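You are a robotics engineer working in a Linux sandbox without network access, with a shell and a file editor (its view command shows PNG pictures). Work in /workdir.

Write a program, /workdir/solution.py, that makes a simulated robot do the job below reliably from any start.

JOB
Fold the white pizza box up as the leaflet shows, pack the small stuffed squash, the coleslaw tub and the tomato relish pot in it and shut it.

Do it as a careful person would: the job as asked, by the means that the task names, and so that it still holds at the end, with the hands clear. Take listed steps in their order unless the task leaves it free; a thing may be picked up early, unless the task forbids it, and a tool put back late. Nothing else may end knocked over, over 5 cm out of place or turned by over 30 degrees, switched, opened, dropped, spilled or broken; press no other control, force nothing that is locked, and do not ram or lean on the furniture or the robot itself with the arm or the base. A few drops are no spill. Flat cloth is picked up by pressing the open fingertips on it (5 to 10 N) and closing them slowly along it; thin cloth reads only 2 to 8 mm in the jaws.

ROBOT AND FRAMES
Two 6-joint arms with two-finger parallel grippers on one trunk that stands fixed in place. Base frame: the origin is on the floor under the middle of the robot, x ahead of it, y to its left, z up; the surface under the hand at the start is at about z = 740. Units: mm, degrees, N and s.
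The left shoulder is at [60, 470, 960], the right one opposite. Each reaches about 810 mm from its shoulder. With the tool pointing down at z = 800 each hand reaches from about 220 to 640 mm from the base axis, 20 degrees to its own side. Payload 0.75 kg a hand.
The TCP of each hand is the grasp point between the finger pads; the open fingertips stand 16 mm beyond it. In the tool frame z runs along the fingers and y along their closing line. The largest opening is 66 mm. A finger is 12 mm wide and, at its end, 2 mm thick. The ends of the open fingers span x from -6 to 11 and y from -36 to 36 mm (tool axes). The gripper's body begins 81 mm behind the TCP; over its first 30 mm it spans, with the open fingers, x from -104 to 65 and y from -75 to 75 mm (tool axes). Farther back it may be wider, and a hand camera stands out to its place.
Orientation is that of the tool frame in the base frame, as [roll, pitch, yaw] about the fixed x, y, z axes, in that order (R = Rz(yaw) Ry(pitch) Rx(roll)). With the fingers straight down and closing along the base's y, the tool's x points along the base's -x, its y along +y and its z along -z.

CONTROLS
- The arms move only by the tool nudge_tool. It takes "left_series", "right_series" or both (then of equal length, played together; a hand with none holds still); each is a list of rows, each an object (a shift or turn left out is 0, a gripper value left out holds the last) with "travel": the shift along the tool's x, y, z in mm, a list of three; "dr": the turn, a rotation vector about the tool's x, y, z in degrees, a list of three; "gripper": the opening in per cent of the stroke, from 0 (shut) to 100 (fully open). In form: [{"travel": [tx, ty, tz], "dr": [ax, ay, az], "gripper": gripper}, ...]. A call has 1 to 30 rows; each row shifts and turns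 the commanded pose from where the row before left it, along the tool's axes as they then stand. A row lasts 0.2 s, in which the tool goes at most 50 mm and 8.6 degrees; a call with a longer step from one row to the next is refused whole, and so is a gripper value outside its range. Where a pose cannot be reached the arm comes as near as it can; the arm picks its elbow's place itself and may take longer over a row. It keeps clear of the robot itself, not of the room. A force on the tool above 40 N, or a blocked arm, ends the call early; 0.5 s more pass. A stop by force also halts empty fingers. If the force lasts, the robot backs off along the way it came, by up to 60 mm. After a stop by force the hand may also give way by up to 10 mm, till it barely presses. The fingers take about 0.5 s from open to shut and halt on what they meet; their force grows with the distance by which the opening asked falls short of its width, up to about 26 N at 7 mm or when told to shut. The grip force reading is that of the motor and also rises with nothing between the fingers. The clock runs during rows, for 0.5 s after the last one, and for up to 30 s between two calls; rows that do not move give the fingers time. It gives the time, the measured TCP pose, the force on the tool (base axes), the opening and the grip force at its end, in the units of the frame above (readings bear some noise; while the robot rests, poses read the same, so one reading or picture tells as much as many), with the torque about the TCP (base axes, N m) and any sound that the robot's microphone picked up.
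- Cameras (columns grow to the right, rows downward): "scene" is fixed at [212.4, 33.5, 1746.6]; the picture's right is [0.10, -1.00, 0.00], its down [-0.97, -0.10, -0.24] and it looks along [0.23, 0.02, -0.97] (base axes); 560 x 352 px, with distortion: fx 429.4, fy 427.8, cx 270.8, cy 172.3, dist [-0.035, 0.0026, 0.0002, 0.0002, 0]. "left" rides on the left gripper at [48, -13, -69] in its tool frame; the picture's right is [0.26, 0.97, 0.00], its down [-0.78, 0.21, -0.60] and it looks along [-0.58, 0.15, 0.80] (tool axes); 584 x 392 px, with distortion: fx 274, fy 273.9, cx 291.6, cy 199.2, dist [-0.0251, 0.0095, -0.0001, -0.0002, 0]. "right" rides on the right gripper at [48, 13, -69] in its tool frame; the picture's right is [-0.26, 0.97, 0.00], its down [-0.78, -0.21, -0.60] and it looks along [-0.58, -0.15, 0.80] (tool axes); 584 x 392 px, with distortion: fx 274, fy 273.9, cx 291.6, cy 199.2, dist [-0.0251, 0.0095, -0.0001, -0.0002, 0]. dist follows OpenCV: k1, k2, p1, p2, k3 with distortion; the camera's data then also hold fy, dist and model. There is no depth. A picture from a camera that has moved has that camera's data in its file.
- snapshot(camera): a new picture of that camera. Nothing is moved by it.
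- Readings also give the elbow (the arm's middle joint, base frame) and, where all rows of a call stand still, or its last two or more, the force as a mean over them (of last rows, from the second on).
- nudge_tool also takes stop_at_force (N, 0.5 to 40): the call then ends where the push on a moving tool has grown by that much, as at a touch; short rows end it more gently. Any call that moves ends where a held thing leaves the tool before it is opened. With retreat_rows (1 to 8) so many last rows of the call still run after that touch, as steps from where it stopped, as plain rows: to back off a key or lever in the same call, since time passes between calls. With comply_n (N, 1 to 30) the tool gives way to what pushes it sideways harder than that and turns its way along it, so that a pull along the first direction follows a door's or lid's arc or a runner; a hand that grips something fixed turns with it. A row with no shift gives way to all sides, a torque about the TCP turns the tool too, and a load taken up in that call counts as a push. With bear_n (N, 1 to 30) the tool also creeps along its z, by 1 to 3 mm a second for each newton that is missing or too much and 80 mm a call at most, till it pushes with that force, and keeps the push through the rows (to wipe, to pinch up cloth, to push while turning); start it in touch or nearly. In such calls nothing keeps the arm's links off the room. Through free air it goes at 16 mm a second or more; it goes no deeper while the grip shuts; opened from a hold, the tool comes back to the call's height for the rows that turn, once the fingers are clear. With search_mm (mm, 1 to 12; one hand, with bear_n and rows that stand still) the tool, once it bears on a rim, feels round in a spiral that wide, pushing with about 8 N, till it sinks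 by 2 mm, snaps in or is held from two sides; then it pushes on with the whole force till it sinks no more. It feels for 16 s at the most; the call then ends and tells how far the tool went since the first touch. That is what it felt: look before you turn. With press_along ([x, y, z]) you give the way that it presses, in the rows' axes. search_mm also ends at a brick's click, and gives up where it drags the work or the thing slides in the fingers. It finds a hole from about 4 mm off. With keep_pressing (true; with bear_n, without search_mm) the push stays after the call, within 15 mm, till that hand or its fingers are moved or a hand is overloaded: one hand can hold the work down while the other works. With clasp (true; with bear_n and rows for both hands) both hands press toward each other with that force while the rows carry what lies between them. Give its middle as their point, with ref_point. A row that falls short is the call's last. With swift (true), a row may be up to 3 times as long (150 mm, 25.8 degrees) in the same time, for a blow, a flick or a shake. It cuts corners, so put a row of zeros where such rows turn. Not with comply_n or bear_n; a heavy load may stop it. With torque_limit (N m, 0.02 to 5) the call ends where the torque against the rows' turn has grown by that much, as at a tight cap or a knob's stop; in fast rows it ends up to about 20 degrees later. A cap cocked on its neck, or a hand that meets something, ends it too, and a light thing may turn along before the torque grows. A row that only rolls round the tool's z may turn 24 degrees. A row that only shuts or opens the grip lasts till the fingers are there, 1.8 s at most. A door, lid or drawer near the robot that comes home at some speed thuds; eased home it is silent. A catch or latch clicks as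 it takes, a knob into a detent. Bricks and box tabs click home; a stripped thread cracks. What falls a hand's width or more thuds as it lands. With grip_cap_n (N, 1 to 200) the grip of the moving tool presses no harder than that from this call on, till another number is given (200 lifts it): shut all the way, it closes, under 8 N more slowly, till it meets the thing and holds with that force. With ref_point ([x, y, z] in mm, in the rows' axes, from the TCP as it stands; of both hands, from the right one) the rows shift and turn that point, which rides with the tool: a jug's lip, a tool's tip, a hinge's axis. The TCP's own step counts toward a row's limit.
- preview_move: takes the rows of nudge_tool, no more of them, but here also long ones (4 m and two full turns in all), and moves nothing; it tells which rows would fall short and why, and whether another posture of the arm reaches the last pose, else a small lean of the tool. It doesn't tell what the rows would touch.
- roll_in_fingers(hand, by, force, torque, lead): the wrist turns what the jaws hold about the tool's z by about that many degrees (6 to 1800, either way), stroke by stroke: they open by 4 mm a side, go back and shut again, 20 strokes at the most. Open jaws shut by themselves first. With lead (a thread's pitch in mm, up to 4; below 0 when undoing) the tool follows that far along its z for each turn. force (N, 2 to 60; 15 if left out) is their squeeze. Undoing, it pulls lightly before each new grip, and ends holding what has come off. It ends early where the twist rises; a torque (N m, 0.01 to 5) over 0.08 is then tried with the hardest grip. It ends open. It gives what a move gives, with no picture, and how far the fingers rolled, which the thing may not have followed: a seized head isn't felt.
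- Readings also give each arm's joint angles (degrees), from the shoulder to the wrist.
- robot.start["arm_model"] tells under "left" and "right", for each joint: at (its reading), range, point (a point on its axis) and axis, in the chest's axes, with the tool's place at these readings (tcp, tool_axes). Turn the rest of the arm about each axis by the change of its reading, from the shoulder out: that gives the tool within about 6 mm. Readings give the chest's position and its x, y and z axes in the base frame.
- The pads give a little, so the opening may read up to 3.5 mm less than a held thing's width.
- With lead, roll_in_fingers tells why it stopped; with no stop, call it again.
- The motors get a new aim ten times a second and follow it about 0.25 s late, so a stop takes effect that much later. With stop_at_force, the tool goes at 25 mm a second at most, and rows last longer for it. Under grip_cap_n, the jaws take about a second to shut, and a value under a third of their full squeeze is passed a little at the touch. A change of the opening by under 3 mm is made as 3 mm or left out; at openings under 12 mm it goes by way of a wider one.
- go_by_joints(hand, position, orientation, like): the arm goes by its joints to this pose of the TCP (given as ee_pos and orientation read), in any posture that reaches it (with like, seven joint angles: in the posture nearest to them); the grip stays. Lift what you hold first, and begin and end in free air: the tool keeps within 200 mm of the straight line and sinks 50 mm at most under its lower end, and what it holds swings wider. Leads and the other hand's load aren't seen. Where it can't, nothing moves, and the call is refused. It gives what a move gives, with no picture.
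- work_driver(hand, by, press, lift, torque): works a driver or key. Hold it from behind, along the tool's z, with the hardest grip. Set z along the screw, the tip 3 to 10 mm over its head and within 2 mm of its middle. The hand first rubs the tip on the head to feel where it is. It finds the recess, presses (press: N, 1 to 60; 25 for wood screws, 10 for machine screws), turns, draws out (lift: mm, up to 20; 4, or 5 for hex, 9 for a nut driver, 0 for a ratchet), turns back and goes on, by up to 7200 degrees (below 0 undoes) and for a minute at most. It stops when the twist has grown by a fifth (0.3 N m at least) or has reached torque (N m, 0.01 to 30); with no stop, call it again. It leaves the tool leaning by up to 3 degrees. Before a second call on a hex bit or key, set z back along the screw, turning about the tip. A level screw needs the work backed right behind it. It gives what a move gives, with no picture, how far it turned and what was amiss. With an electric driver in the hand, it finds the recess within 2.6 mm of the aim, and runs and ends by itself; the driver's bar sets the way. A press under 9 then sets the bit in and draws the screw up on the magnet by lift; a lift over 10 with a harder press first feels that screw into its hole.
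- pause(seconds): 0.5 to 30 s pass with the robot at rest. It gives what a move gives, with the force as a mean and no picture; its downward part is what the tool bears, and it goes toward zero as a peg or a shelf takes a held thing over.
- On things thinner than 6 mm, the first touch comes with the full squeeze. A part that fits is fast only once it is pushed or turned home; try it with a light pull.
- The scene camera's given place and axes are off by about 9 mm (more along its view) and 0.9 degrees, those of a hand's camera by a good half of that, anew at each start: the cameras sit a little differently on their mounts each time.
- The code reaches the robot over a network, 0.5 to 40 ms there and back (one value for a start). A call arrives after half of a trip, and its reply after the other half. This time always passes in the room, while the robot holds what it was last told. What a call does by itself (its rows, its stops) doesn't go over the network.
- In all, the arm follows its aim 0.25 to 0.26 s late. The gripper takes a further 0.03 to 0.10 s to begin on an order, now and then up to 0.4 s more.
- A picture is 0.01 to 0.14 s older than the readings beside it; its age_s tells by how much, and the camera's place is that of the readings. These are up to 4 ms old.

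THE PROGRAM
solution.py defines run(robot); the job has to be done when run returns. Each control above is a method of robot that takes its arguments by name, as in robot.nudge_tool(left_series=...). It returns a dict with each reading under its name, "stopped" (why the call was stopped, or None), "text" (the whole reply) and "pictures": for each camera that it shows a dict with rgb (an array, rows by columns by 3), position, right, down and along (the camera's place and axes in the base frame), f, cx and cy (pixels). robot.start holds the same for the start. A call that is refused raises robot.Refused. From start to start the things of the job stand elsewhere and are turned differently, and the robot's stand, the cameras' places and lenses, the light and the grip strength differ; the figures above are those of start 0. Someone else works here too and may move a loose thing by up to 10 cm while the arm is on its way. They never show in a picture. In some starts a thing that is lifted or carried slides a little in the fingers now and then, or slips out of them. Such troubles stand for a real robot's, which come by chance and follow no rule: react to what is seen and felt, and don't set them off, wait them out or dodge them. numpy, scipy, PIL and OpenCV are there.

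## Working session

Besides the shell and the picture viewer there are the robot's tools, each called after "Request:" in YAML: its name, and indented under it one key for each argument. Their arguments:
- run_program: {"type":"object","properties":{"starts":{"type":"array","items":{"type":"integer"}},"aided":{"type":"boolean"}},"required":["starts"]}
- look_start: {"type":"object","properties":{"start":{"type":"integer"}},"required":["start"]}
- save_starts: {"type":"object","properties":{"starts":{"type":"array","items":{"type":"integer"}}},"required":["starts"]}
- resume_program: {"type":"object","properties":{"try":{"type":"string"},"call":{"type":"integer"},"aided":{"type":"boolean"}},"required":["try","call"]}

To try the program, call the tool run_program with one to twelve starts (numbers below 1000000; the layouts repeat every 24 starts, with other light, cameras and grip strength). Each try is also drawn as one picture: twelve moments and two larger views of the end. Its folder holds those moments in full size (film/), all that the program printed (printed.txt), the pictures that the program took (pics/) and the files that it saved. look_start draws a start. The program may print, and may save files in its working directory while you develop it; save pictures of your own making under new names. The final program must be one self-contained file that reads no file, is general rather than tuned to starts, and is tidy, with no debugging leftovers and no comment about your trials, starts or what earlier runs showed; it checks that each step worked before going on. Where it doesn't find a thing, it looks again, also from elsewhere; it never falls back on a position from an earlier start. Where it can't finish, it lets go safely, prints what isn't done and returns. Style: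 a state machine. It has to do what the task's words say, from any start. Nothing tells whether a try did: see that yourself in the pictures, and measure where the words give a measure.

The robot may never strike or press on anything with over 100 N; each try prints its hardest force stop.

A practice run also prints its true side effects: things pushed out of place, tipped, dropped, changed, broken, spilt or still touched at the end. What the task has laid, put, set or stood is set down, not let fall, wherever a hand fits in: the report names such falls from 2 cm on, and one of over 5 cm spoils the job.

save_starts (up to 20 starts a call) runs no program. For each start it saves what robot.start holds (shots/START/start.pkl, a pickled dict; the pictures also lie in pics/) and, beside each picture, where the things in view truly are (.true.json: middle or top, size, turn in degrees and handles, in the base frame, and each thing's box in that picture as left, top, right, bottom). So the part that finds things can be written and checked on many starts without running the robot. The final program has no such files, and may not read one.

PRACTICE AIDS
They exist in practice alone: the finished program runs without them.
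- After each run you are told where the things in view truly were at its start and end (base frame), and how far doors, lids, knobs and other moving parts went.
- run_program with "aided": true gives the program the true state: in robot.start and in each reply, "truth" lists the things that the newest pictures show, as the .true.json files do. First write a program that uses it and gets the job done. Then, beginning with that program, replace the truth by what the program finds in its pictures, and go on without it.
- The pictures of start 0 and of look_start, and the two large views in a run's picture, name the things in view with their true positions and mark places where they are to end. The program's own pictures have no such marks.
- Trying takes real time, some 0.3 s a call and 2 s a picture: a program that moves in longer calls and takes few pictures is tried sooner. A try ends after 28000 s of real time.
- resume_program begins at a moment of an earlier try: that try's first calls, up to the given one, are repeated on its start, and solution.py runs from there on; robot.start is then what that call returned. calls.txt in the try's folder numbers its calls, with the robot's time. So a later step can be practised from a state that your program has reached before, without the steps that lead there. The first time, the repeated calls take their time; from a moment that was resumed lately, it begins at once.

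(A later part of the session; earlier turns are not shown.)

```bash
cd /workdir && ls -la . dev runs
```

```text
.:
total 52
drwxr-xr-x  8 agent agent 4096 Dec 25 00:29 .
drwxr-xr-x 22 root  root  4096 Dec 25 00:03 ..
drwxr-xr-x  2 agent agent 4096 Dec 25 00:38 dev
-rwxr-xr-x  1 agent agent  206 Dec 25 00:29 last.sh
-rw-r--r--  1 agent agent  737 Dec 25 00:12 mont.py
drwxr-xr-x  2 agent agent 4096 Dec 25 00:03 pics
drwxr-xr-x 12 agent agent 4096 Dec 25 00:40 runs
drwxr-xr-x 26 agent agent 4096 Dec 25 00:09 shots
-rw-r--r--  1 agent agent 5965 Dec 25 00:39 solution.py
drwxr-xr-x  3 agent agent 4096 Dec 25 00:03 start0
drwxr-xr-x  2 agent agent 4096 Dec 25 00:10 v

dev:
total 26800
drwxr-xr-x 2 agent agent     4096 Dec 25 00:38 .
drwxr-xr-x 8 agent agent     4096 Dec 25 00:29 ..
-rw-r--r-- 1 agent agent      893 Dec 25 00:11 e1.py
-rw-r--r-- 1 agent agent     1391 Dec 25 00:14 e2.py
-rw-r--r-- 1 agent agent      878 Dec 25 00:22 e3.py
-rw-r--r-- 1 agent agent     1592 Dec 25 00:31 e4.py
-rw-r--r-- 1 agent agent     2516 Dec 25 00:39 e5.py
-rw-r--r-- 1 agent agent     1518 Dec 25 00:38 e6.py
-rw-r--r-- 1 agent agent     1591 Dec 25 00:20 fing.py
-rw-r--r-- 1 agent agent     2845 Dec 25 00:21 fing2.py
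-rw-r--r-- 1 agent agent     4361 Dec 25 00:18 flat.py
-rw-r--r-- 1 agent agent 27368131 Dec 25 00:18 flatfit.pkl
-rw-r--r-- 1 agent agent     1159 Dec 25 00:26 fr.py
-rw-r--r-- 1 agent agent     1792 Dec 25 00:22 kin.py
-rw-r--r-- 1 agent agent     2253 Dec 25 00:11 lib0.py
-rw-r--r-- 1 agent agent     3449 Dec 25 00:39 lib1.py
-rw-r--r-- 1 agent agent     1059 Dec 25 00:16 rect.py
-rw-r--r-- 1 agent agent     1877 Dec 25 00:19 refine.py

runs:
total 48
drwxr-xr-x 12 agent agent 4096 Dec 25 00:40 .
drwxr-xr-x  8 agent agent 4096 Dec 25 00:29 ..
drwxr-xr-x  3 agent agent 4096 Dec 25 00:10 003_start22
drwxr-xr-x  4 agent agent 4096 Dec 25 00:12 004_start12
drwxr-xr-x  4 agent agent 4096 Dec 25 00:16 005_start12
drwxr-xr-x  4 agent agent 4096 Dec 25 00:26 006_start12
drwxr-xr-x  4 agent agent 4096 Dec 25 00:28 007_start12
drwxr-xr-x  4 agent agent 4096 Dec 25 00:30 008_start12
drwxr-xr-x  4 agent agent 4096 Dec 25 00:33 009_start12
drwxr-xr-x  4 agent agent 4096 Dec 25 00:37 010_start12
drwxr-xr-x  3 agent agent 4096 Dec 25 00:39 011_start12
drwxr-xr-x  4 agent agent 4096 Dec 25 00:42 012_start12
```

```bash
cd /workdir && cat dev/lib1.py && cat dev/e5.py && cat dev/kin.py && cat last.sh mont.py
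```

```text
import numpy as np, cv2, json, pickle
from scipy.spatial.transform import Rotation as Rot
np.set_printoptions(precision=1,suppress=True,linewidth=200)
def rpy(o): return Rot.from_euler('xyz',o,degrees=True).as_matrix()
def rv(v): return Rot.from_rotvec(np.array(v,float),degrees=True).as_matrix()
def rvec(R): return Rot.from_matrix(R).as_rotvec(degrees=True)
def unit(v): v=np.array(v,float); return v/np.linalg.norm(v)
def frame(z,y):
    z=unit(z); y=np.array(y,float); y=unit(y-z*(y@z)); return np.column_stack([np.cross(y,z),y,z])
DOWN=frame([0,0,-1],[0,1,0])
def tipv(side,op): return np.array([4.6,side*op/2,14.6])
def print(*a):
    with open('out.txt','a') as f: f.write(' '.join(str(x) for x in a)+'\n')
class Bot:
    def __init__(s,robot):
        s.r=robot; s.last=robot.start; s.dp={'left':np.zeros(3),'right':np.array([.4,.6,-1.3])}; s.dR={'left':np.eye(3),'right':rv([1.1,.44,-2.36])}
        s.cmd={h:s.pose(h) for h in('left','right')}; s.watch=[]
    def pose(s,h): return np.array(s.last[h+'_ee_pos'])+s.dp[h],s.dR[h]@rpy(s.last[h+'_orientation'])
    def tip(s,h,side):
        p,R=s.pose(h); return p+R@tipv(side,s.last[h+'_opening'])
    def rows(s,h,wps,step=30,turn=6):
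        p,R=s.cmd[h]; out=[]
        for w in wps:
            q=p if w[0] is None else np.array(w[0],float); Q=R if len(w)<2 or w[1] is None else w[1]; g=w[2] if len(w)>2 else None
            d=rvec(R.T@Q)
            n=max(1,int(np.ceil(max(np.linalg.norm(q-p)/step,np.linalg.norm(d)/turn))))
            dp=(q-p)/n
            for i in range(n):
                row={'travel':((s.dR[h].T@R).T@dp).tolist(),'dr':(d/n).tolist()}
                if g is not None: row['gripper']=float(np.clip(g/.66,0,100))
                R=R@rv(d/n); p=p+dp; out.append((row,p,R))
        return out
    def go(s,left=None,right=None,step=30,turn=7,tag='',**kw):
        ser={h:s.rows(h,w,step,turn) for h,w in(('left',left),('right',right)) if w}
        n=max(len(v) for v in ser.values())
        for h,v in ser.items():
            while len(v)<n: v.append(({'travel':[0,0,0]},v[-1][1],v[-1][2]))
        for i in range(0,n,30):
            s.last=s.r.nudge_tool(**{h+'_series':[x[0] for x in v[i:i+30]] for h,v in ser.items()},**kw)
            for h,v in ser.items(): s.cmd[h]=v[min(i+29,n-1)][1:]
            if s.last['stopped'] or 'out of reach' in s.last['text']:
                print('STOP',s.last['stopped'])
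                for h in ser: s.cmd[h]=s.pose(h)
                break
        extra=[l for l in s.last['text'].split('\n') if not l.startswith(('left_','right_','chest','time','truth','stops so')) and 'joints allow' not in l]
        if extra and tag is None: print(*extra)
        if tag is not None:
          for h in ser:
            p,R=s.pose(h); print(tag,h[0],'e',p-s.cmd[h][0],'tips',s.tip(h,1),s.tip(h,-1),'F',s.last[h+'_contact_force'],'op',s.last[h+'_opening'],s.last[h+'_gripper_force'],s.tr(),*extra)
        return s.last
    def tr(s):
        T={t['name'][16:]:t for t in s.last.get('truth',[]) if t['name'].startswith('white')}
        return ' '.join([f"{n}={T[n]['now']:.0f}" for n in T if abs(T[n].get('now',0))>=1]+([f"box{T['']['centre']},{T['']['yaw']},{T['']['tilt']}"] if '' in T else []))
    def settle(s,h,p,R,n=2):
        for i in range(n):
            q,Q=s.pose(h); s.go(**{h:[(s.cmd[h][0]+p-q,R@Q.T@s.cmd[h][1])]},tag=None)
    def snap(s,c):
        r=s.r.snapshot(camera=c); s.last=r; return r['pictures'][c]
def box(b):
    t=[t for t in b.last['truth'] if t['name']=='white pizza box'][0]; return np.array([*t['centre'][:2],740.])
def straddle(b,edge,out,op,cap,tilt,depth,turns,bias):
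    out=np.array(out,float); ax=np.cross(out,[0,0,1.])
    R=frame([0,0,-1],-out); R=rv(-ax*tilt)@R
    inner=edge+out*(3-op)+[0,0,2.8]
    p=inner-R@tipv(1,op)
    b.go(right=[(p+[0,0,40],R,op),(p+[0,0,12],R,op)],tag=None); b.settle('right',p+[0,0,6],R,1)
    b.go(right=[(b.cmd['right'][0]+p-b.pose('right')[0]-[0,0,2],None)],step=3,tag='down')
    b.go(right=[(b.pose('right')[0]-[0,0,depth]-out*bias,None)],step=3,tag='bias')
    b.go(right=[(None,None,0)]*4,grip_cap_n=cap,tag='shut')
    piv=b.tip('right',1)+b.cmd['right'][0]-b.pose('right')[0]
    for a in turns:
        p,R=b.cmd['right']; Q=rv(ax*a); b.go(right=[(piv+Q@(p-piv),Q@R)],turn=2,tag='turn%d'%a)
        if b.last['right_opening']<25: break

def lean(d,t):
    d=unit([d[0],d[1],0]); t=np.radians(t); return frame(d*np.sin(t)+[0,0,-np.cos(t)],np.cross([0,0,1],d))
def run(robot):
    b=Bot(robot)
    b.go(right=[([380,-200,950],rv([0,20,0])@DOWN)],left=[([330,200,900],DOWN)],tag=None); b.snap('right')
    straddle(b,box(b)+[-150.1,-30,0],[-1,0,0],66,9,3.5,6,[3,6,6,6,3],8)
    b.go(right=[(b.cmd['right'][0]+[-8,0,0],None,66),(b.cmd['right'][0]+[-8,0,60],None,66)],tag='open',grip_cap_n=200)
    b.last=robot.pause(seconds=2); print(b.tr())
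    C=box(b)
    R=lean([360,-580],35); p=C+[20,65,2.8]-R@tipv(0,0)
    b.go(left=[(p+[0,20,70],R,0),(p+[0,0,15],R,0)],tag='L'); b.settle('left',p+[0,0,8],R,1)
    b.go(left=[(b.cmd['left'][0]+[0,0,-16],None)],step=4,tag='Lpress')
    def P(r,a,R): 
        a=np.radians(a); return (C+[-101.5-r*np.cos(a),-55,1.4+r*np.sin(a)]-R@tipv(0,0),R,0)
    R=rv([15,0,0])@rv([0,-20,0])@frame([0,0,-1],[1,0,0])
    b.go(right=[P(90,45,R),P(62,12,R)],tag='R'); b.settle('right',P(56,3,R)[0],R,1)
    off=b.cmd['right'][0]-P(56,3,R)[0]
    def Q(r,a): p=P(r,a,R); return (p[0]+off*.5,R,0)
    b.go(right=[Q(50,3),Q(46,10),Q(42,25)],step=4,tag='under')
    for a in [45,60,75,90,105,120,140]:
        b.go(right=[Q(38,x) for x in range(max(30,a-45),a+1,5)],step=8,tag='to%d'%a)
        if a in(90,140): b.snap('scene'); b.snap('left')
        b.go(right=[Q(38,x) for x in range(a,max(10,a-70),-10)],step=10,tag='back')
    b.go(right=[Q(70,30),Q(120,60)],tag='away')
    for k in range(3): b.last=robot.pause(seconds=5); print(b.tr())
    b.go(left=[(b.cmd['left'][0]+[0,0,60],None)],right=[(None,None,66)],tag='Lup'); b.snap('right')
from flat import *
np.set_printoptions(precision=2,suppress=True,linewidth=200)
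s=pickle.load(open('../shots/12/start.pkl','rb')); M=s['arm_model']['right']
def fk(M,q):
    R=np.eye(3); t=np.zeros(3); J=[]
    for k in range(7):
        if k==2: continue
        a=np.array(M['axis'][k]); a=a/np.linalg.norm(a); p=np.array(M['point'][k]); Q=Rot.from_rotvec(a*np.radians(q[k]-M['at'][k])).as_matrix()
        J.append((R@a,R@p+t+[0,0,960])); t=t+R@(p-Q@p); R=R@Q
    return R@M['tcp']+t+[0,0,960],R@np.array(M['tool_axes']).T,J
log=pickle.load(open('../runs/005_start12/log.pkl','rb'))[:15]; fits=pickle.load(open('flatfit.pkl','rb'))[:15]
x=np.array([-3.92,.54,-.4,.08,-.26,0])
Cn=np.array([[-.2588,.9659,0],[-.776,-.208,-.596],[-.576,-.154,.803]]); U,_,V=np.linalg.svd(Cn); Cn=U@V
C=Rot.from_rotvec(np.radians(x[3:])).as_matrix()@Cn; c=np.array([48,13,-69])+x[:3]
D=[]
for l,f in zip(log,fits):
    rd=l[1]; p,R,J=fk(M,rd['right_joint angles']); pr=np.array(rd['right_ee_pos']); Rr=rpy(rd['right_orientation'])
    B=rpy([0,0,.2]); Rc=B@f[1].T; pc=np.array([422,-164,740])-Rc@f[2]; Rt=Rc@C; pt=pc-Rt@c
    e=np.r_[pt-pr,Rot.from_matrix(Rt@Rr.T).as_rotvec(degrees=True)]
    Jm=np.array([np.r_[np.cross(a,pr-o)*np.pi/180,a] for a,o in J]).T
    pic=l[2]
    print('fk-read',p-pr,'err',e,'cam',Rr.T@(pic['position']-pr),f[3].sum()); D.append((e,Jm,Rr))
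W=np.r_[1,1,1,3,3,3]
for name,mk in [('const',lambda J,R:np.eye(6)),('joints',lambda J,R:J),('joints+shift',lambda J,R:np.c_[J,np.eye(6)[:,:3]]),('joints+shift+toolshift',lambda J,R:np.c_[J,np.eye(6)[:,:3],np.r_[R,0*R]])]:
    A=np.vstack([mk(J,R)*W[:,None] for e,J,R in D]); b=np.concatenate([e*W for e,J,R in D])
    sol=np.linalg.solve(A.T@A+.05*np.eye(A.shape[1]),A.T@b); r=(b-A@sol).reshape(-1,6)/W
    print(name,sol,'rms',r.std(0))
#!/bin/bash
# show out.txt of last run and montage of its pictures
cd /workdir; d=$(ls -d runs/* | tail -1); echo $d; cat $d/out.txt; python3 mont.py ${1:-3} ${2:-0.8} $(ls $d/pics/*.png | grep -v '/000_')
import sys,numpy as np,cv2,glob
from PIL import Image
# usage: mont.py ncol scale files...
nc=int(sys.argv[1]); sc=float(sys.argv[2]); ims=[]
for f in sys.argv[3:]:
    im=np.array(Image.open(f).convert('RGB'))
    if 'left' in f.split('/')[-1] or 'right' in f.split('/')[-1]: im=im[::-1,::-1].copy()
    im=cv2.resize(im,None,fx=sc,fy=sc,interpolation=cv2.INTER_CUBIC if sc>1 else cv2.INTER_AREA)
    cv2.putText(im,f.split('/')[-1][:-4],(5,18),0,0.55,(255,0,0),2); ims.append(im)
H=max(i.shape[0] for i in ims); W=max(i.shape[1] for i in ims)
out=np.zeros((H*((len(ims)+nc-1)//nc),W*nc,3),np.uint8)
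for k,im in enumerate(ims): out[k//nc*H:k//nc*H+im.shape[0],k%nc*W:k%nc*W+im.shape[1]]=im
Image.fromarray(out).save('/workdir/v/m.png')
```

View /workdir/start0/pics/000_scene.png

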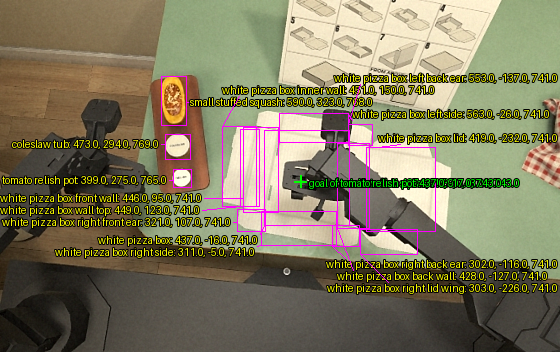

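```bash
cd /workdir && cat runs/012_start12/out.txt; ls v pics runs/012_start12 runs/012_start12/* | head -80; cat dev/flat.py dev/fing2.py dev/fr.py
```

```text
down r e [4.1 4.5 7.7] tips [ 335.  -194.   742.9] [ 269.6 -193.8  738.5] F [-2.9, -1.1, 9.6] op 65.5 0.1 box[422.0, -164.0, 741.0],-180.0,0
bias r e [-1.1  3.6  6.1] tips [ 341.6 -190.5  742.8] [ 276.7 -190.3  738.6] F [-7.0, -5.4, 12.8] op 65.1 0.1 box[428.0, -161.0, 741.0],-180.0,0
shut r e [0.3 4.1 6.3] tips [ 341.9 -190.   742.9] [ 279.2 -189.8  739. ] F [-5.4, -3.2, 9.9] op 62.8 8.6 box[429.0, -160.0, 741.0],-180.0,0
turn3 r e [0.8 3.9 6.2] tips [ 342.4 -190.2  742.9] [ 279.6 -190.   742.1] F [-4.9, -3.9, 10.2] op 62.8 8.6 right side=4 box[429.0, -160.0, 741.0],-180.0,0
turn6 r e [1.1 3.3 5.8] tips [ 342.6 -190.9  742.6] [ 280.5 -190.7  748.1] F [-6.2, -4.0, 10.6] op 62.4 7.5 right side=12 box[429.0, -160.0, 741.0],-180.0,0
turn6 r e [1.3 2.9 5.7] tips [ 341.8 -191.   742.6] [ 282.5 -191.2  754.4] F [-5.4, -3.2, 9.3] op 60.5 5.7 right side=20 box[429.0, -160.0, 741.0],-180.0,0
turn6 r e [-0.1  2.7  3.8] tips [ 333.9 -191.1  742.6] [ 288.9 -191.7  756.9] F [-1.9, -1.0, 3.0] op 47.2 0.0 right side=6 box[430.0, -160.0, 741.0],-180.0,0
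turn3 r e [0.3 1.3 2.3] tips [ 324.8 -192.7  745.2] [ 300.  -192.9  754.4] F [-2.1, -3.2, 1.1] op 26.5 0.1 right side=6 box[429.0, -160.0, 741.0],-180.0,0
open r e [-0.3  0.8 -6. ] tips [ 334.1 -193.1  789.7] [ 273.  -193.6  813.5] F [1.4, 1.5, -1.2] op 65.5 0.1 right side=6 box[435.0, -158.0, 741.0],180.0,0
right side=6 box[435.0, -158.0, 741.0],180.0,0
L l e [0.1 2.1 1.4] tips [455.2 -90.8 759.2] [455.2 -90.8 759.2] F [-4.3, 4.8, 1.7] op 0.0 18.1 right side=6 box[435.0, -158.0, 741.0],180.0,0
Lpress l e [ 5.2 -4.2 16.9] tips [460.3 -99.6 750.4] [460.3 -99.6 750.4] F [-5.8, 7.8, 12.2] op 0.0 18.2 right side=6 box[439.0, -164.0, 741.0],180.0,0
STOP None
R r e [0. 0. 0.] tips [ 277.4 -209.8  803.7] [ 277.4 -209.8  803.7] F [0.6, 0.4, 1.2] op 0.0 18.1 right side=6 box[439.0, -164.0, 741.0],179.0,0 right hand out of reach, approached as far as the arm can: row 8 (row 8: joint 6 at its end (1 is at the shoulder); short by 18.0 mm and 1.0 degrees)
STOP None
right hand out of reach, approached as far as the arm can: row 1 (row 1: joint 6 at its end (1 is at the shoulder); short by 22.0 mm and 1.0 degrees)
STOP None
under r e [0. 0. 0.] tips [ 278.  -210.9  793.1] [ 278.  -210.9  793.1] F [0.0, 0.3, 0.8] op 0.0 17.7 right side=6 box[439.0, -164.0, 741.0],179.0,0 right hand out of reach, approached as far as the arm can: row 2 (row 2: joint 6 at its end (1 is at the shoulder); short by 5.0 mm and 1.0 degrees)
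to45 r e [-5.  -3.2 -5.8] tips [ 301.7 -215.   788.2] [ 301.7 -215.   788.2] F [-0.6, -1.3, -1.7] op 0.0 18.5 right side=6 box[439.0, -164.0, 741.0],179.0,0
STOP None
back r e [0. 0. 0.] tips [ 302.9 -213.9  788.8] [ 302.9 -213.9  788.8] F [-1.2, -0.9, 1.2] op 0.0 17.9 right side=6 box[439.0, -164.0, 741.0],179.0,0 right hand out of reach, approached as far as the arm can: row 3 (row 3: joint 6 at its end (1 is at the shoulder); short by 9.0 mm and 0.0 degrees)
to60 r e [-2.9 -3.1 -5.8] tips [ 311.6 -214.9  794.2] [ 311.6 -214.9  794.2] F [0.0, 0.0, -2.5] op 0.0 18.6 right side=6 box[439.0, -164.0, 741.0],179.0,0
back r e [5.4 2.  6.5] tips [ 303.4 -209.5  786.8] [ 303.4 -209.5  786.8] F [0.1, 0.8, 1.3] op 0.0 18.4 right side=6 box[439.0, -164.0, 741.0],179.0,0
to75 r e [-2.5 -3.6 -5.9] tips [ 321.1 -215.3  797.9] [ 321.1 -215.3  797.9] F [0.1, -1.6, -1.9] op 0.0 18.5 right side=6 box[439.0, -165.0, 741.0],179.0,0
back r e [5.7 1.5 6.7] tips [ 302.6 -210.   783.9] [ 302.6 -210.   783.9] F [-0.8, 1.5, 1.9] op 0.0 18.0 right side=6 box[439.0, -165.0, 741.0],179.0,0
to90 r e [-0.7 -1.3  0.1] tips [ 332.9 -212.9  805.3] [ 332.9 -212.9  805.3] F [-2.1, -2.1, 0.3] op 0.0 18.3 right side=6 box[439.0, -165.0, 741.0],179.0,0
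back r e [2.9 1.7 4.6] tips [ 303.8 -209.8  790.9] [ 303.8 -209.8  790.9] F [0.6, 0.8, 1.2] op 0.0 18.6 right side=6 box[439.0, -165.0, 741.0],179.0,0
to105 r e [-1.4 -1.   0.3] tips [ 342.  -212.6  804.2] [ 342.  -212.6  804.2] F [-2.6, -1.4, 0.0] op 0.0 18.0 right side=6 box[439.0, -165.0, 741.0],179.0,0
back r e [3.3 0.1 0.4] tips [ 310.1 -211.5  794.5] [ 310.1 -211.5  794.5] F [1.7, 1.8, 0.1] op 0.0 18.6 right side=6 box[439.0, -165.0, 741.0],179.0,0
to120 r e [-1.9 -2.  -0.5] tips [ 350.6 -213.6  799.6] [ 350.6 -213.6  799.6] F [-2.3, -2.4, 1.7] op 0.0 18.0 right side=6 box[439.0, -165.0, 741.0],179.0,0
back r e [ 2.5 -0.4 -3.5] tips [ 317.1 -212.1  796.6] [ 317.1 -212.1  796.6] F [2.3, 2.0, -1.3] op 0.0 18.6 right side=6 box[439.0, -165.0, 741.0],179.0,0
to140 r e [-2.4 -2.1 -0.7] tips [ 360.2 -213.7  790.9] [ 360.2 -213.7  790.9] F [-2.2, -1.5, 1.1] op 0.0 17.9 right side=6 box[439.0, -165.0, 741.0],179.0,0
back r e [ 2.1 -0.9 -3.7] tips [ 329.1 -212.6  800.9] [ 329.1 -212.6  800.9] F [3.0, 2.6, -2.6] op 0.0 18.6 right side=6 box[439.0, -165.0, 741.0],179.0,0
away r e [-0.8 -3.3 -5.3] tips [ 272.7 -215.   865.7] [ 272.7 -215.   865.7] F [-0.2, -0.2, -2.4] op 0.0 18.2 right side=6 box[439.0, -165.0, 741.0],179.0,0
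right side=6 box[440.0, -165.0, 741.0],179.0,0
right side=6 box[440.0, -165.0, 741.0],179.0,0
right side=6 box[440.0, -165.0, 741.0],179.0,0
Lup l e [  0.4   2.3 -16. ] tips [455.1 -92.6 777.3] [455.1 -92.6 777.3] F [5.0, -7.7, -1.6] op 0.0 17.5 right side=6 box[437.0, -162.0, 742.0],180.0,0
Lup r e [-0.2 -1.  -2. ] tips [ 304.6 -215.4  879.2] [ 242.1 -209.9  858.9] F [0.2, 0.8, -1.8] op 65.9 0.0 right side=6 box[437.0, -162.0, 742.0],180.0,0
runs/012_start12/calls.txt
runs/012_start12/film.png
runs/012_start12/out.txt
runs/012_start12/printed.txt
runs/012_start12/solution.py

pics:

runs/012_start12:
calls.txt
film
film.png
out.txt
pics
printed.txt
solution.py

runs/012_start12/film:
00_0s.png
01_5s.png
02_20s.png
03_27s.png
04_33s.png
05_44s.png
06_47s.png
07_59s.png
08_62s.png
09_71s.png
10_82s.png
11_83s.png

runs/012_start12/pics:
000_left.json
000_left.png
000_right.json
000_right.png
000_scene.json
000_scene.png
002_right.json
002_right.png
035_scene.json
035_scene.png
036_left.json
036_left.png
045_scene.json
045_scene.png
046_left.json
046_left.png
056_right.json
056_right.png

v:
m.png
m0.png
m1.png
import numpy as np,cv2,pickle,json
from scipy.spatial.transform import Rotation as Rot
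from scipy.optimize import least_squares
def rpy(o): return Rot.from_euler('xyz',o,degrees=True).as_matrix()
def pix(pic,X):
    x=X[...,0]/X[...,2]; y=X[...,1]/X[...,2]; k1,k2,p1,p2,k3=pic['dist']; r2=x*x+y*y; s=1+k1*r2+k2*r2*r2
    return np.stack([pic['f']*(x*s+2*p1*x*y+p2*(r2+2*x*x))+pic['cx'],pic['fy']*(y*s+p1*(r2+2*y*y)+2*p2*x*y)+pic['cy']],-1)
# half outline, counter-clockwise seen from above (card on the left)
H=[(0,-339),(81,-339),(91,-298.7),(97.3,-298.7),(97.3,-292),(137.5,-276),(137.5,-185),(128,-168),(117,-154),(107,-145),(97.3,-140.5),(97.3,-135.6),(101.5,-135.6),(101.5,-84),(104.5,-84),(104.5,-138.4),(139.5,-138.4),(149,-118),(149,-83.3),(150.6,-83.3),(150.6,83.3),(149,83.3),(149,121.5),(138,141.7),(103.5,141.7),(103.5,84),(101.5,84),(101.5,135.6),(98,135.6),(96,188.5),(73,188.5),(73,190.8),(39,190.8),(39,188.5),(0,188.5)]
H=np.array(H,float)
SL=np.array([(38,77.5),(38,81.5),(74,81.5),(74,77.5),(38,77.5)],float)
def segs():
    out=[]
    for P in (H,SL):
        for a,b in zip(P[:-1],P[1:]): out.append((a,b))
    return out
def samples(step=5):
    P=[];N=[];I=[];T=[]
    for k,(a,b) in enumerate(segs()):
        L=np.linalg.norm(b-a)
        if L<9: continue
        n=max(1,int((L-4)/step)); d=(b-a)/L; nn=np.array([d[1],-d[0]])
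        for t in np.linspace(3,L-3,n):
            for s in(1,-1):
                p=a+d*t; P.append([s*p[0],p[1],2.8]); N.append([s*nn[0],nn[1],0]); I.append(k); T.append(t/L)
    return np.array(P),np.array(N),np.array(I),np.array(T)
P0,N0,I0,T0=samples()
NARROW=np.isin(I0,[12,14,24,26])|(I0>=len(H)-1)
def measure(pic,R,t,w,sel):
    rgb=pic['rgb'].astype(np.float32)
    X=P0@R.T+t; ok=(X[:,2]>30)&(np.abs(X[:,0]/X[:,2])<1.2)&(np.abs(X[:,1]/X[:,2])<.85)&sel
    u=pix(pic,X); tan=np.cross([0,0,1],N0); d=pix(pic,(P0+tan)@R.T+t)-u; d/=np.linalg.norm(d,axis=1)[:,None]; n=np.c_[d[:,1],-d[:,0]]
    n*=np.sign(np.sum((pix(pic,(P0+N0)@R.T+t)-u)*n,1))[:,None]
    s=np.arange(-w-2,w+2.01,.5); acc=0
    for k in(-1,0,1):
        m=(u[:,None]+s[None,:,None]*n[:,None]+k*d[:,None]).astype(np.float32)
        acc=acc+cv2.remap(rgb,m[...,0],m[...,1],cv2.INTER_LINEAR)/3
    r=acc[...,0]; g=(r[:,:-4]-r[:,4:])[:,2:-2] if False else r[:,2:-6]-r[:,6:-2]
    ss=s[4:-4]; dark=cv2.erode(acc.max(2),np.ones((1,11),np.uint8))[:,4:-4]<65
    g=np.where(dark&~NARROW[:,None],0,g); g=np.where(r[:,:-8]<80,0,g)
    j=np.clip(g.argmax(1),1,len(ss)-2); ar=np.arange(len(j)); a,b,c=g[ar,j-1],g[ar,j],g[ar,j+1]
    off=ss[j]+.5*np.clip(.5*(a-c)/np.minimum(a-2*b+c,-1e-6),-1,1)
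    ok&=(b>12)&(b>=a)&(b>=c)&(a>0)&(c>0)
    return ok,u+off[:,None]*n,n
def fit(pic,R,t):
    for w,sc in[(25,6),(25,3),(12,2),(6,1),(3,.5),(2,.4)]:
        ok,m,n=measure(pic,R,t,w,~NARROW if w>3 else np.ones(len(P0),bool))
        def res(x):
            Q=Rot.from_rotvec(x[:3]).as_matrix()
            return np.r_[np.sum((pix(pic,(P0[ok]@R.T+t)@Q.T+x[3:])-m[ok])*n[ok],1),x[:3]*3,x[3:]*.01]
        s=least_squares(res,np.zeros(6),loss='cauchy',f_scale=sc,x_scale=[.01]*3+[1]*3,max_nfev=15)
        Q=Rot.from_rotvec(s.x[:3]).as_matrix(); R=Q@R; t=Q@t+s.x[3:]
    return R,t,ok,m,n,s.fun[:-6]
def prior(pic,c,yaw):
    C=np.array([pic['right'],pic['down'],pic['along']]); U,_,V=np.linalg.svd(C); C=U@V
    return C@rpy([0,0,yaw]),C@(np.array([c[0],c[1],740])-pic['position']),C
if __name__=='__main__':
    np.set_printoptions(precision=1,suppress=True,linewidth=200)
    items=[(l[2],(422,-164),0.2,l[1],l[0]) for l in pickle.load(open('runs/005_start12/log.pkl','rb'))[:15]]
    for i in range(24):
        s=pickle.load(open(f'shots/{i}/start.pkl','rb')); b=json.load(open(f'shots/{i}/pics/000_scene.true.json'))['things'][0]
        items.append((s['pictures']['right'],b['centre'],b['yaw']-180,s,'right'))
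    out=[]
    for pic,c,yaw,rd,h in items:
        R0,t0,C=prior(pic,c,yaw); R,t,ok,m,n,r=fit(pic,R0,t0)
        B=rpy([0,0,yaw]); Ct=R@B.T; pos=np.array([c[0],c[1],740])-Ct.T@t
        dR=Ct.T@C; tcp=np.array(rd[h+'_ee_pos']); tt=pos+dR@(tcp-pic['position'])
        print(ok.sum(),'med %.2f'%np.median(np.abs(r)),'inl %.2f'%np.mean(np.abs(r)<1),'rot',Rot.from_matrix(dR).as_rotvec(degrees=True),'tcp',tt-tcp,np.array(rd[h+'_joint angles']))
        out.append((pic,R,t,ok,m,n,r))
    pickle.dump(out,open('dev/flatfit.pkl','wb'))
from fing import *
def nominal(h):
    s=1 if h=='right' else -1
    C=np.array([[-.2588*s,.9659,0],[-.776,-.208*s,-.596],[-.576,-.154*s,.803]]); U,_,V=np.linalg.svd(C); return U@V,np.array([48,13.*s,-69])
def model(g,h=33):
    xa,xb,z0,a,ay,b,by,yb=g; P=[];D=[];N=[]
    for s in(1,-1):
        for t in np.linspace(3,35,9):
            P.append([xa-a*t,s*(h+ay*t),z0-t]);D.append([-a,s*ay,-1]);N.append([-1,0,0])
            P.append([xb+b*t,s*(h+yb+by*t),z0-t]);D.append([b,s*by,-1]);N.append([1,0,0])
        for t in np.linspace(.2,.7,5):
            P.append([xa+(xb-xa)*t,s*h,z0]);D.append([1,0,0]);N.append([0,0,1])
    return np.array(P),np.array(D),np.array(N,float)
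def pr(pic,h,x,P):
    C,c=nominal(h); return pix(pic,(P-c-x[:3])@(Rot.from_rotvec(np.radians(x[3:])).as_matrix()@C).T)
def meas(pic,h,x,g,w,half=33):
    P,D,N=model(g,half); u=pr(pic,h,x,P); d=pr(pic,h,x,P+D*.1)-u; d/=np.linalg.norm(d,axis=1)[:,None]; n=np.c_[d[:,1],-d[:,0]]
    n*=np.sign(np.sum((pr(pic,h,x,P+N*.1)-u)*n,1))[:,None]
    s=np.arange(-w-2,w+2.01,.5); m=(u[:,None]+s[None,:,None]*n[:,None]).astype(np.float32)
    r=cv2.remap(cv2.GaussianBlur(pic['rgb'][...,1].astype(np.float32),(0,0),.7),m[...,0],m[...,1],cv2.INTER_LINEAR)
    gr=(r[:,6:-2]-r[:,2:-6])*(r[:,:-8]<75); ss=s[4:-4]
    j=np.clip(gr.argmax(1),1,len(ss)-2); ar=np.arange(len(j)); a,b,c=gr[ar,j-1],gr[ar,j],gr[ar,j+1]
    off=ss[j]+.5*np.clip(.5*(a-c)/np.minimum(a-2*b+c,-1e-6),-1,1)
    return b>20,u+off[:,None]*n,n
g=np.array([1.7,11.5,16,.35,.06,.15,.3,1.])
items=[]
for i in range(24):
    s=pickle.load(open(f'../shots/{i}/start.pkl','rb')); items.append([s['pictures']['right'],'right',np.zeros(6)])
def resid(pic,h,x,g,M): return (np.sum((pr(pic,h,x,model(g)[0])-M[1])*M[2],1)*M[0])
for w,sc in[(45,10),(30,5),(10,2),(4,.5),(3,.3)]:
    Ms=[]
    for it in items:
        for k in range(2):
            M=meas(*it,g,w); it[2]=least_squares(lambda x:np.r_[resid(it[0],it[1],x,g,M),x[:3]*.1,x[3:]*2],it[2],loss='cauchy',f_scale=sc).x
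        Ms.append(M)
    if w>10: continue
    def res(v):
        X=v[8:].reshape(-1,6)
        return np.concatenate([np.r_[resid(it[0],it[1],x,v[:8],M),x[:3]*.1,x[3:]*2] for it,x,M in zip(items,X,Ms)]+[X.mean(0)*[.5,.5,.5,8,8,8]])
    s=least_squares(res,np.r_[g,np.concatenate([it[2] for it in items])],loss="soft_l1",f_scale=1,max_nfev=60,x_scale="jac")
    g=s.x[:8]
    for it,x in zip(items,s.x[8:].reshape(-1,6)): it[2]=x
    print(np.round(g,3).tolist(),np.median(np.abs(s.fun)))
for it,M in zip(items[:13],Ms): print(it[2],M[0].sum(),np.abs(resid(it[0],it[1],it[2],g,M)).mean().round(2))
X=np.array([it[2] for it in items]); print(X.mean(0),X.std(0))
pic=pickle.load(open('../runs/005_start12/log.pkl','rb'))[-1][2]; x=items[12][2]
M=meas(pic,'right',x,g,8,16.55); print(np.sum((pr(pic,'right',x,model(g,16.55)[0])-M[1])*M[2],1)*M[0])
import pickle,numpy as np,glob
from scipy.spatial.transform import Rotation as Rot
np.set_printoptions(precision=2,suppress=True,linewidth=200)
def rpy(o): return Rot.from_euler('xyz',o,degrees=True).as_matrix()
st,log=pickle.load(open(sorted(glob.glob('runs/*/log.pkl'))[-1],'rb'))
def fk(M,q):
    R=np.eye(3); t=np.zeros(3); J=[]
    for k in range(7):
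        if k==2: continue
        a=np.array(M['axis'][k]); a=a/np.linalg.norm(a); p=np.array(M['point'][k]); Q=Rot.from_rotvec(a*np.radians(q[k]-M['at'][k])).as_matrix()
        J.append((R@a,R@p+t+[0,0,960])); t=t+R@(p-Q@p); R=R@Q
    p=R@M['tcp']+t+[0,0,960]
    return p,R@np.array(M['tool_axes']).T,np.array([np.r_[np.cross(a,p-o)*np.pi/180,a] for a,o in J]).T
for h in['right']:
    prev=None
    for n,(cmd,rd) in enumerate(log[:38]):
        q=np.array(rd[h+'_joint angles']); p,R,J=fk(st['arm_model'][h],q)
        e=np.r_[cmd[h][0]-rd[h+'_ee_pos'],Rot.from_matrix(cmd[h][1]@rpy(rd[h+'_orientation']).T).as_rotvec(degrees=True)]
        dq=np.linalg.solve(J,e); qc=np.delete(q,2)+dq
        if prev is not None: print(n%12,'dcmd',(qc-prev).round(1),'lag',dq,'e',e[:3].round(1))
        prev=qc
```

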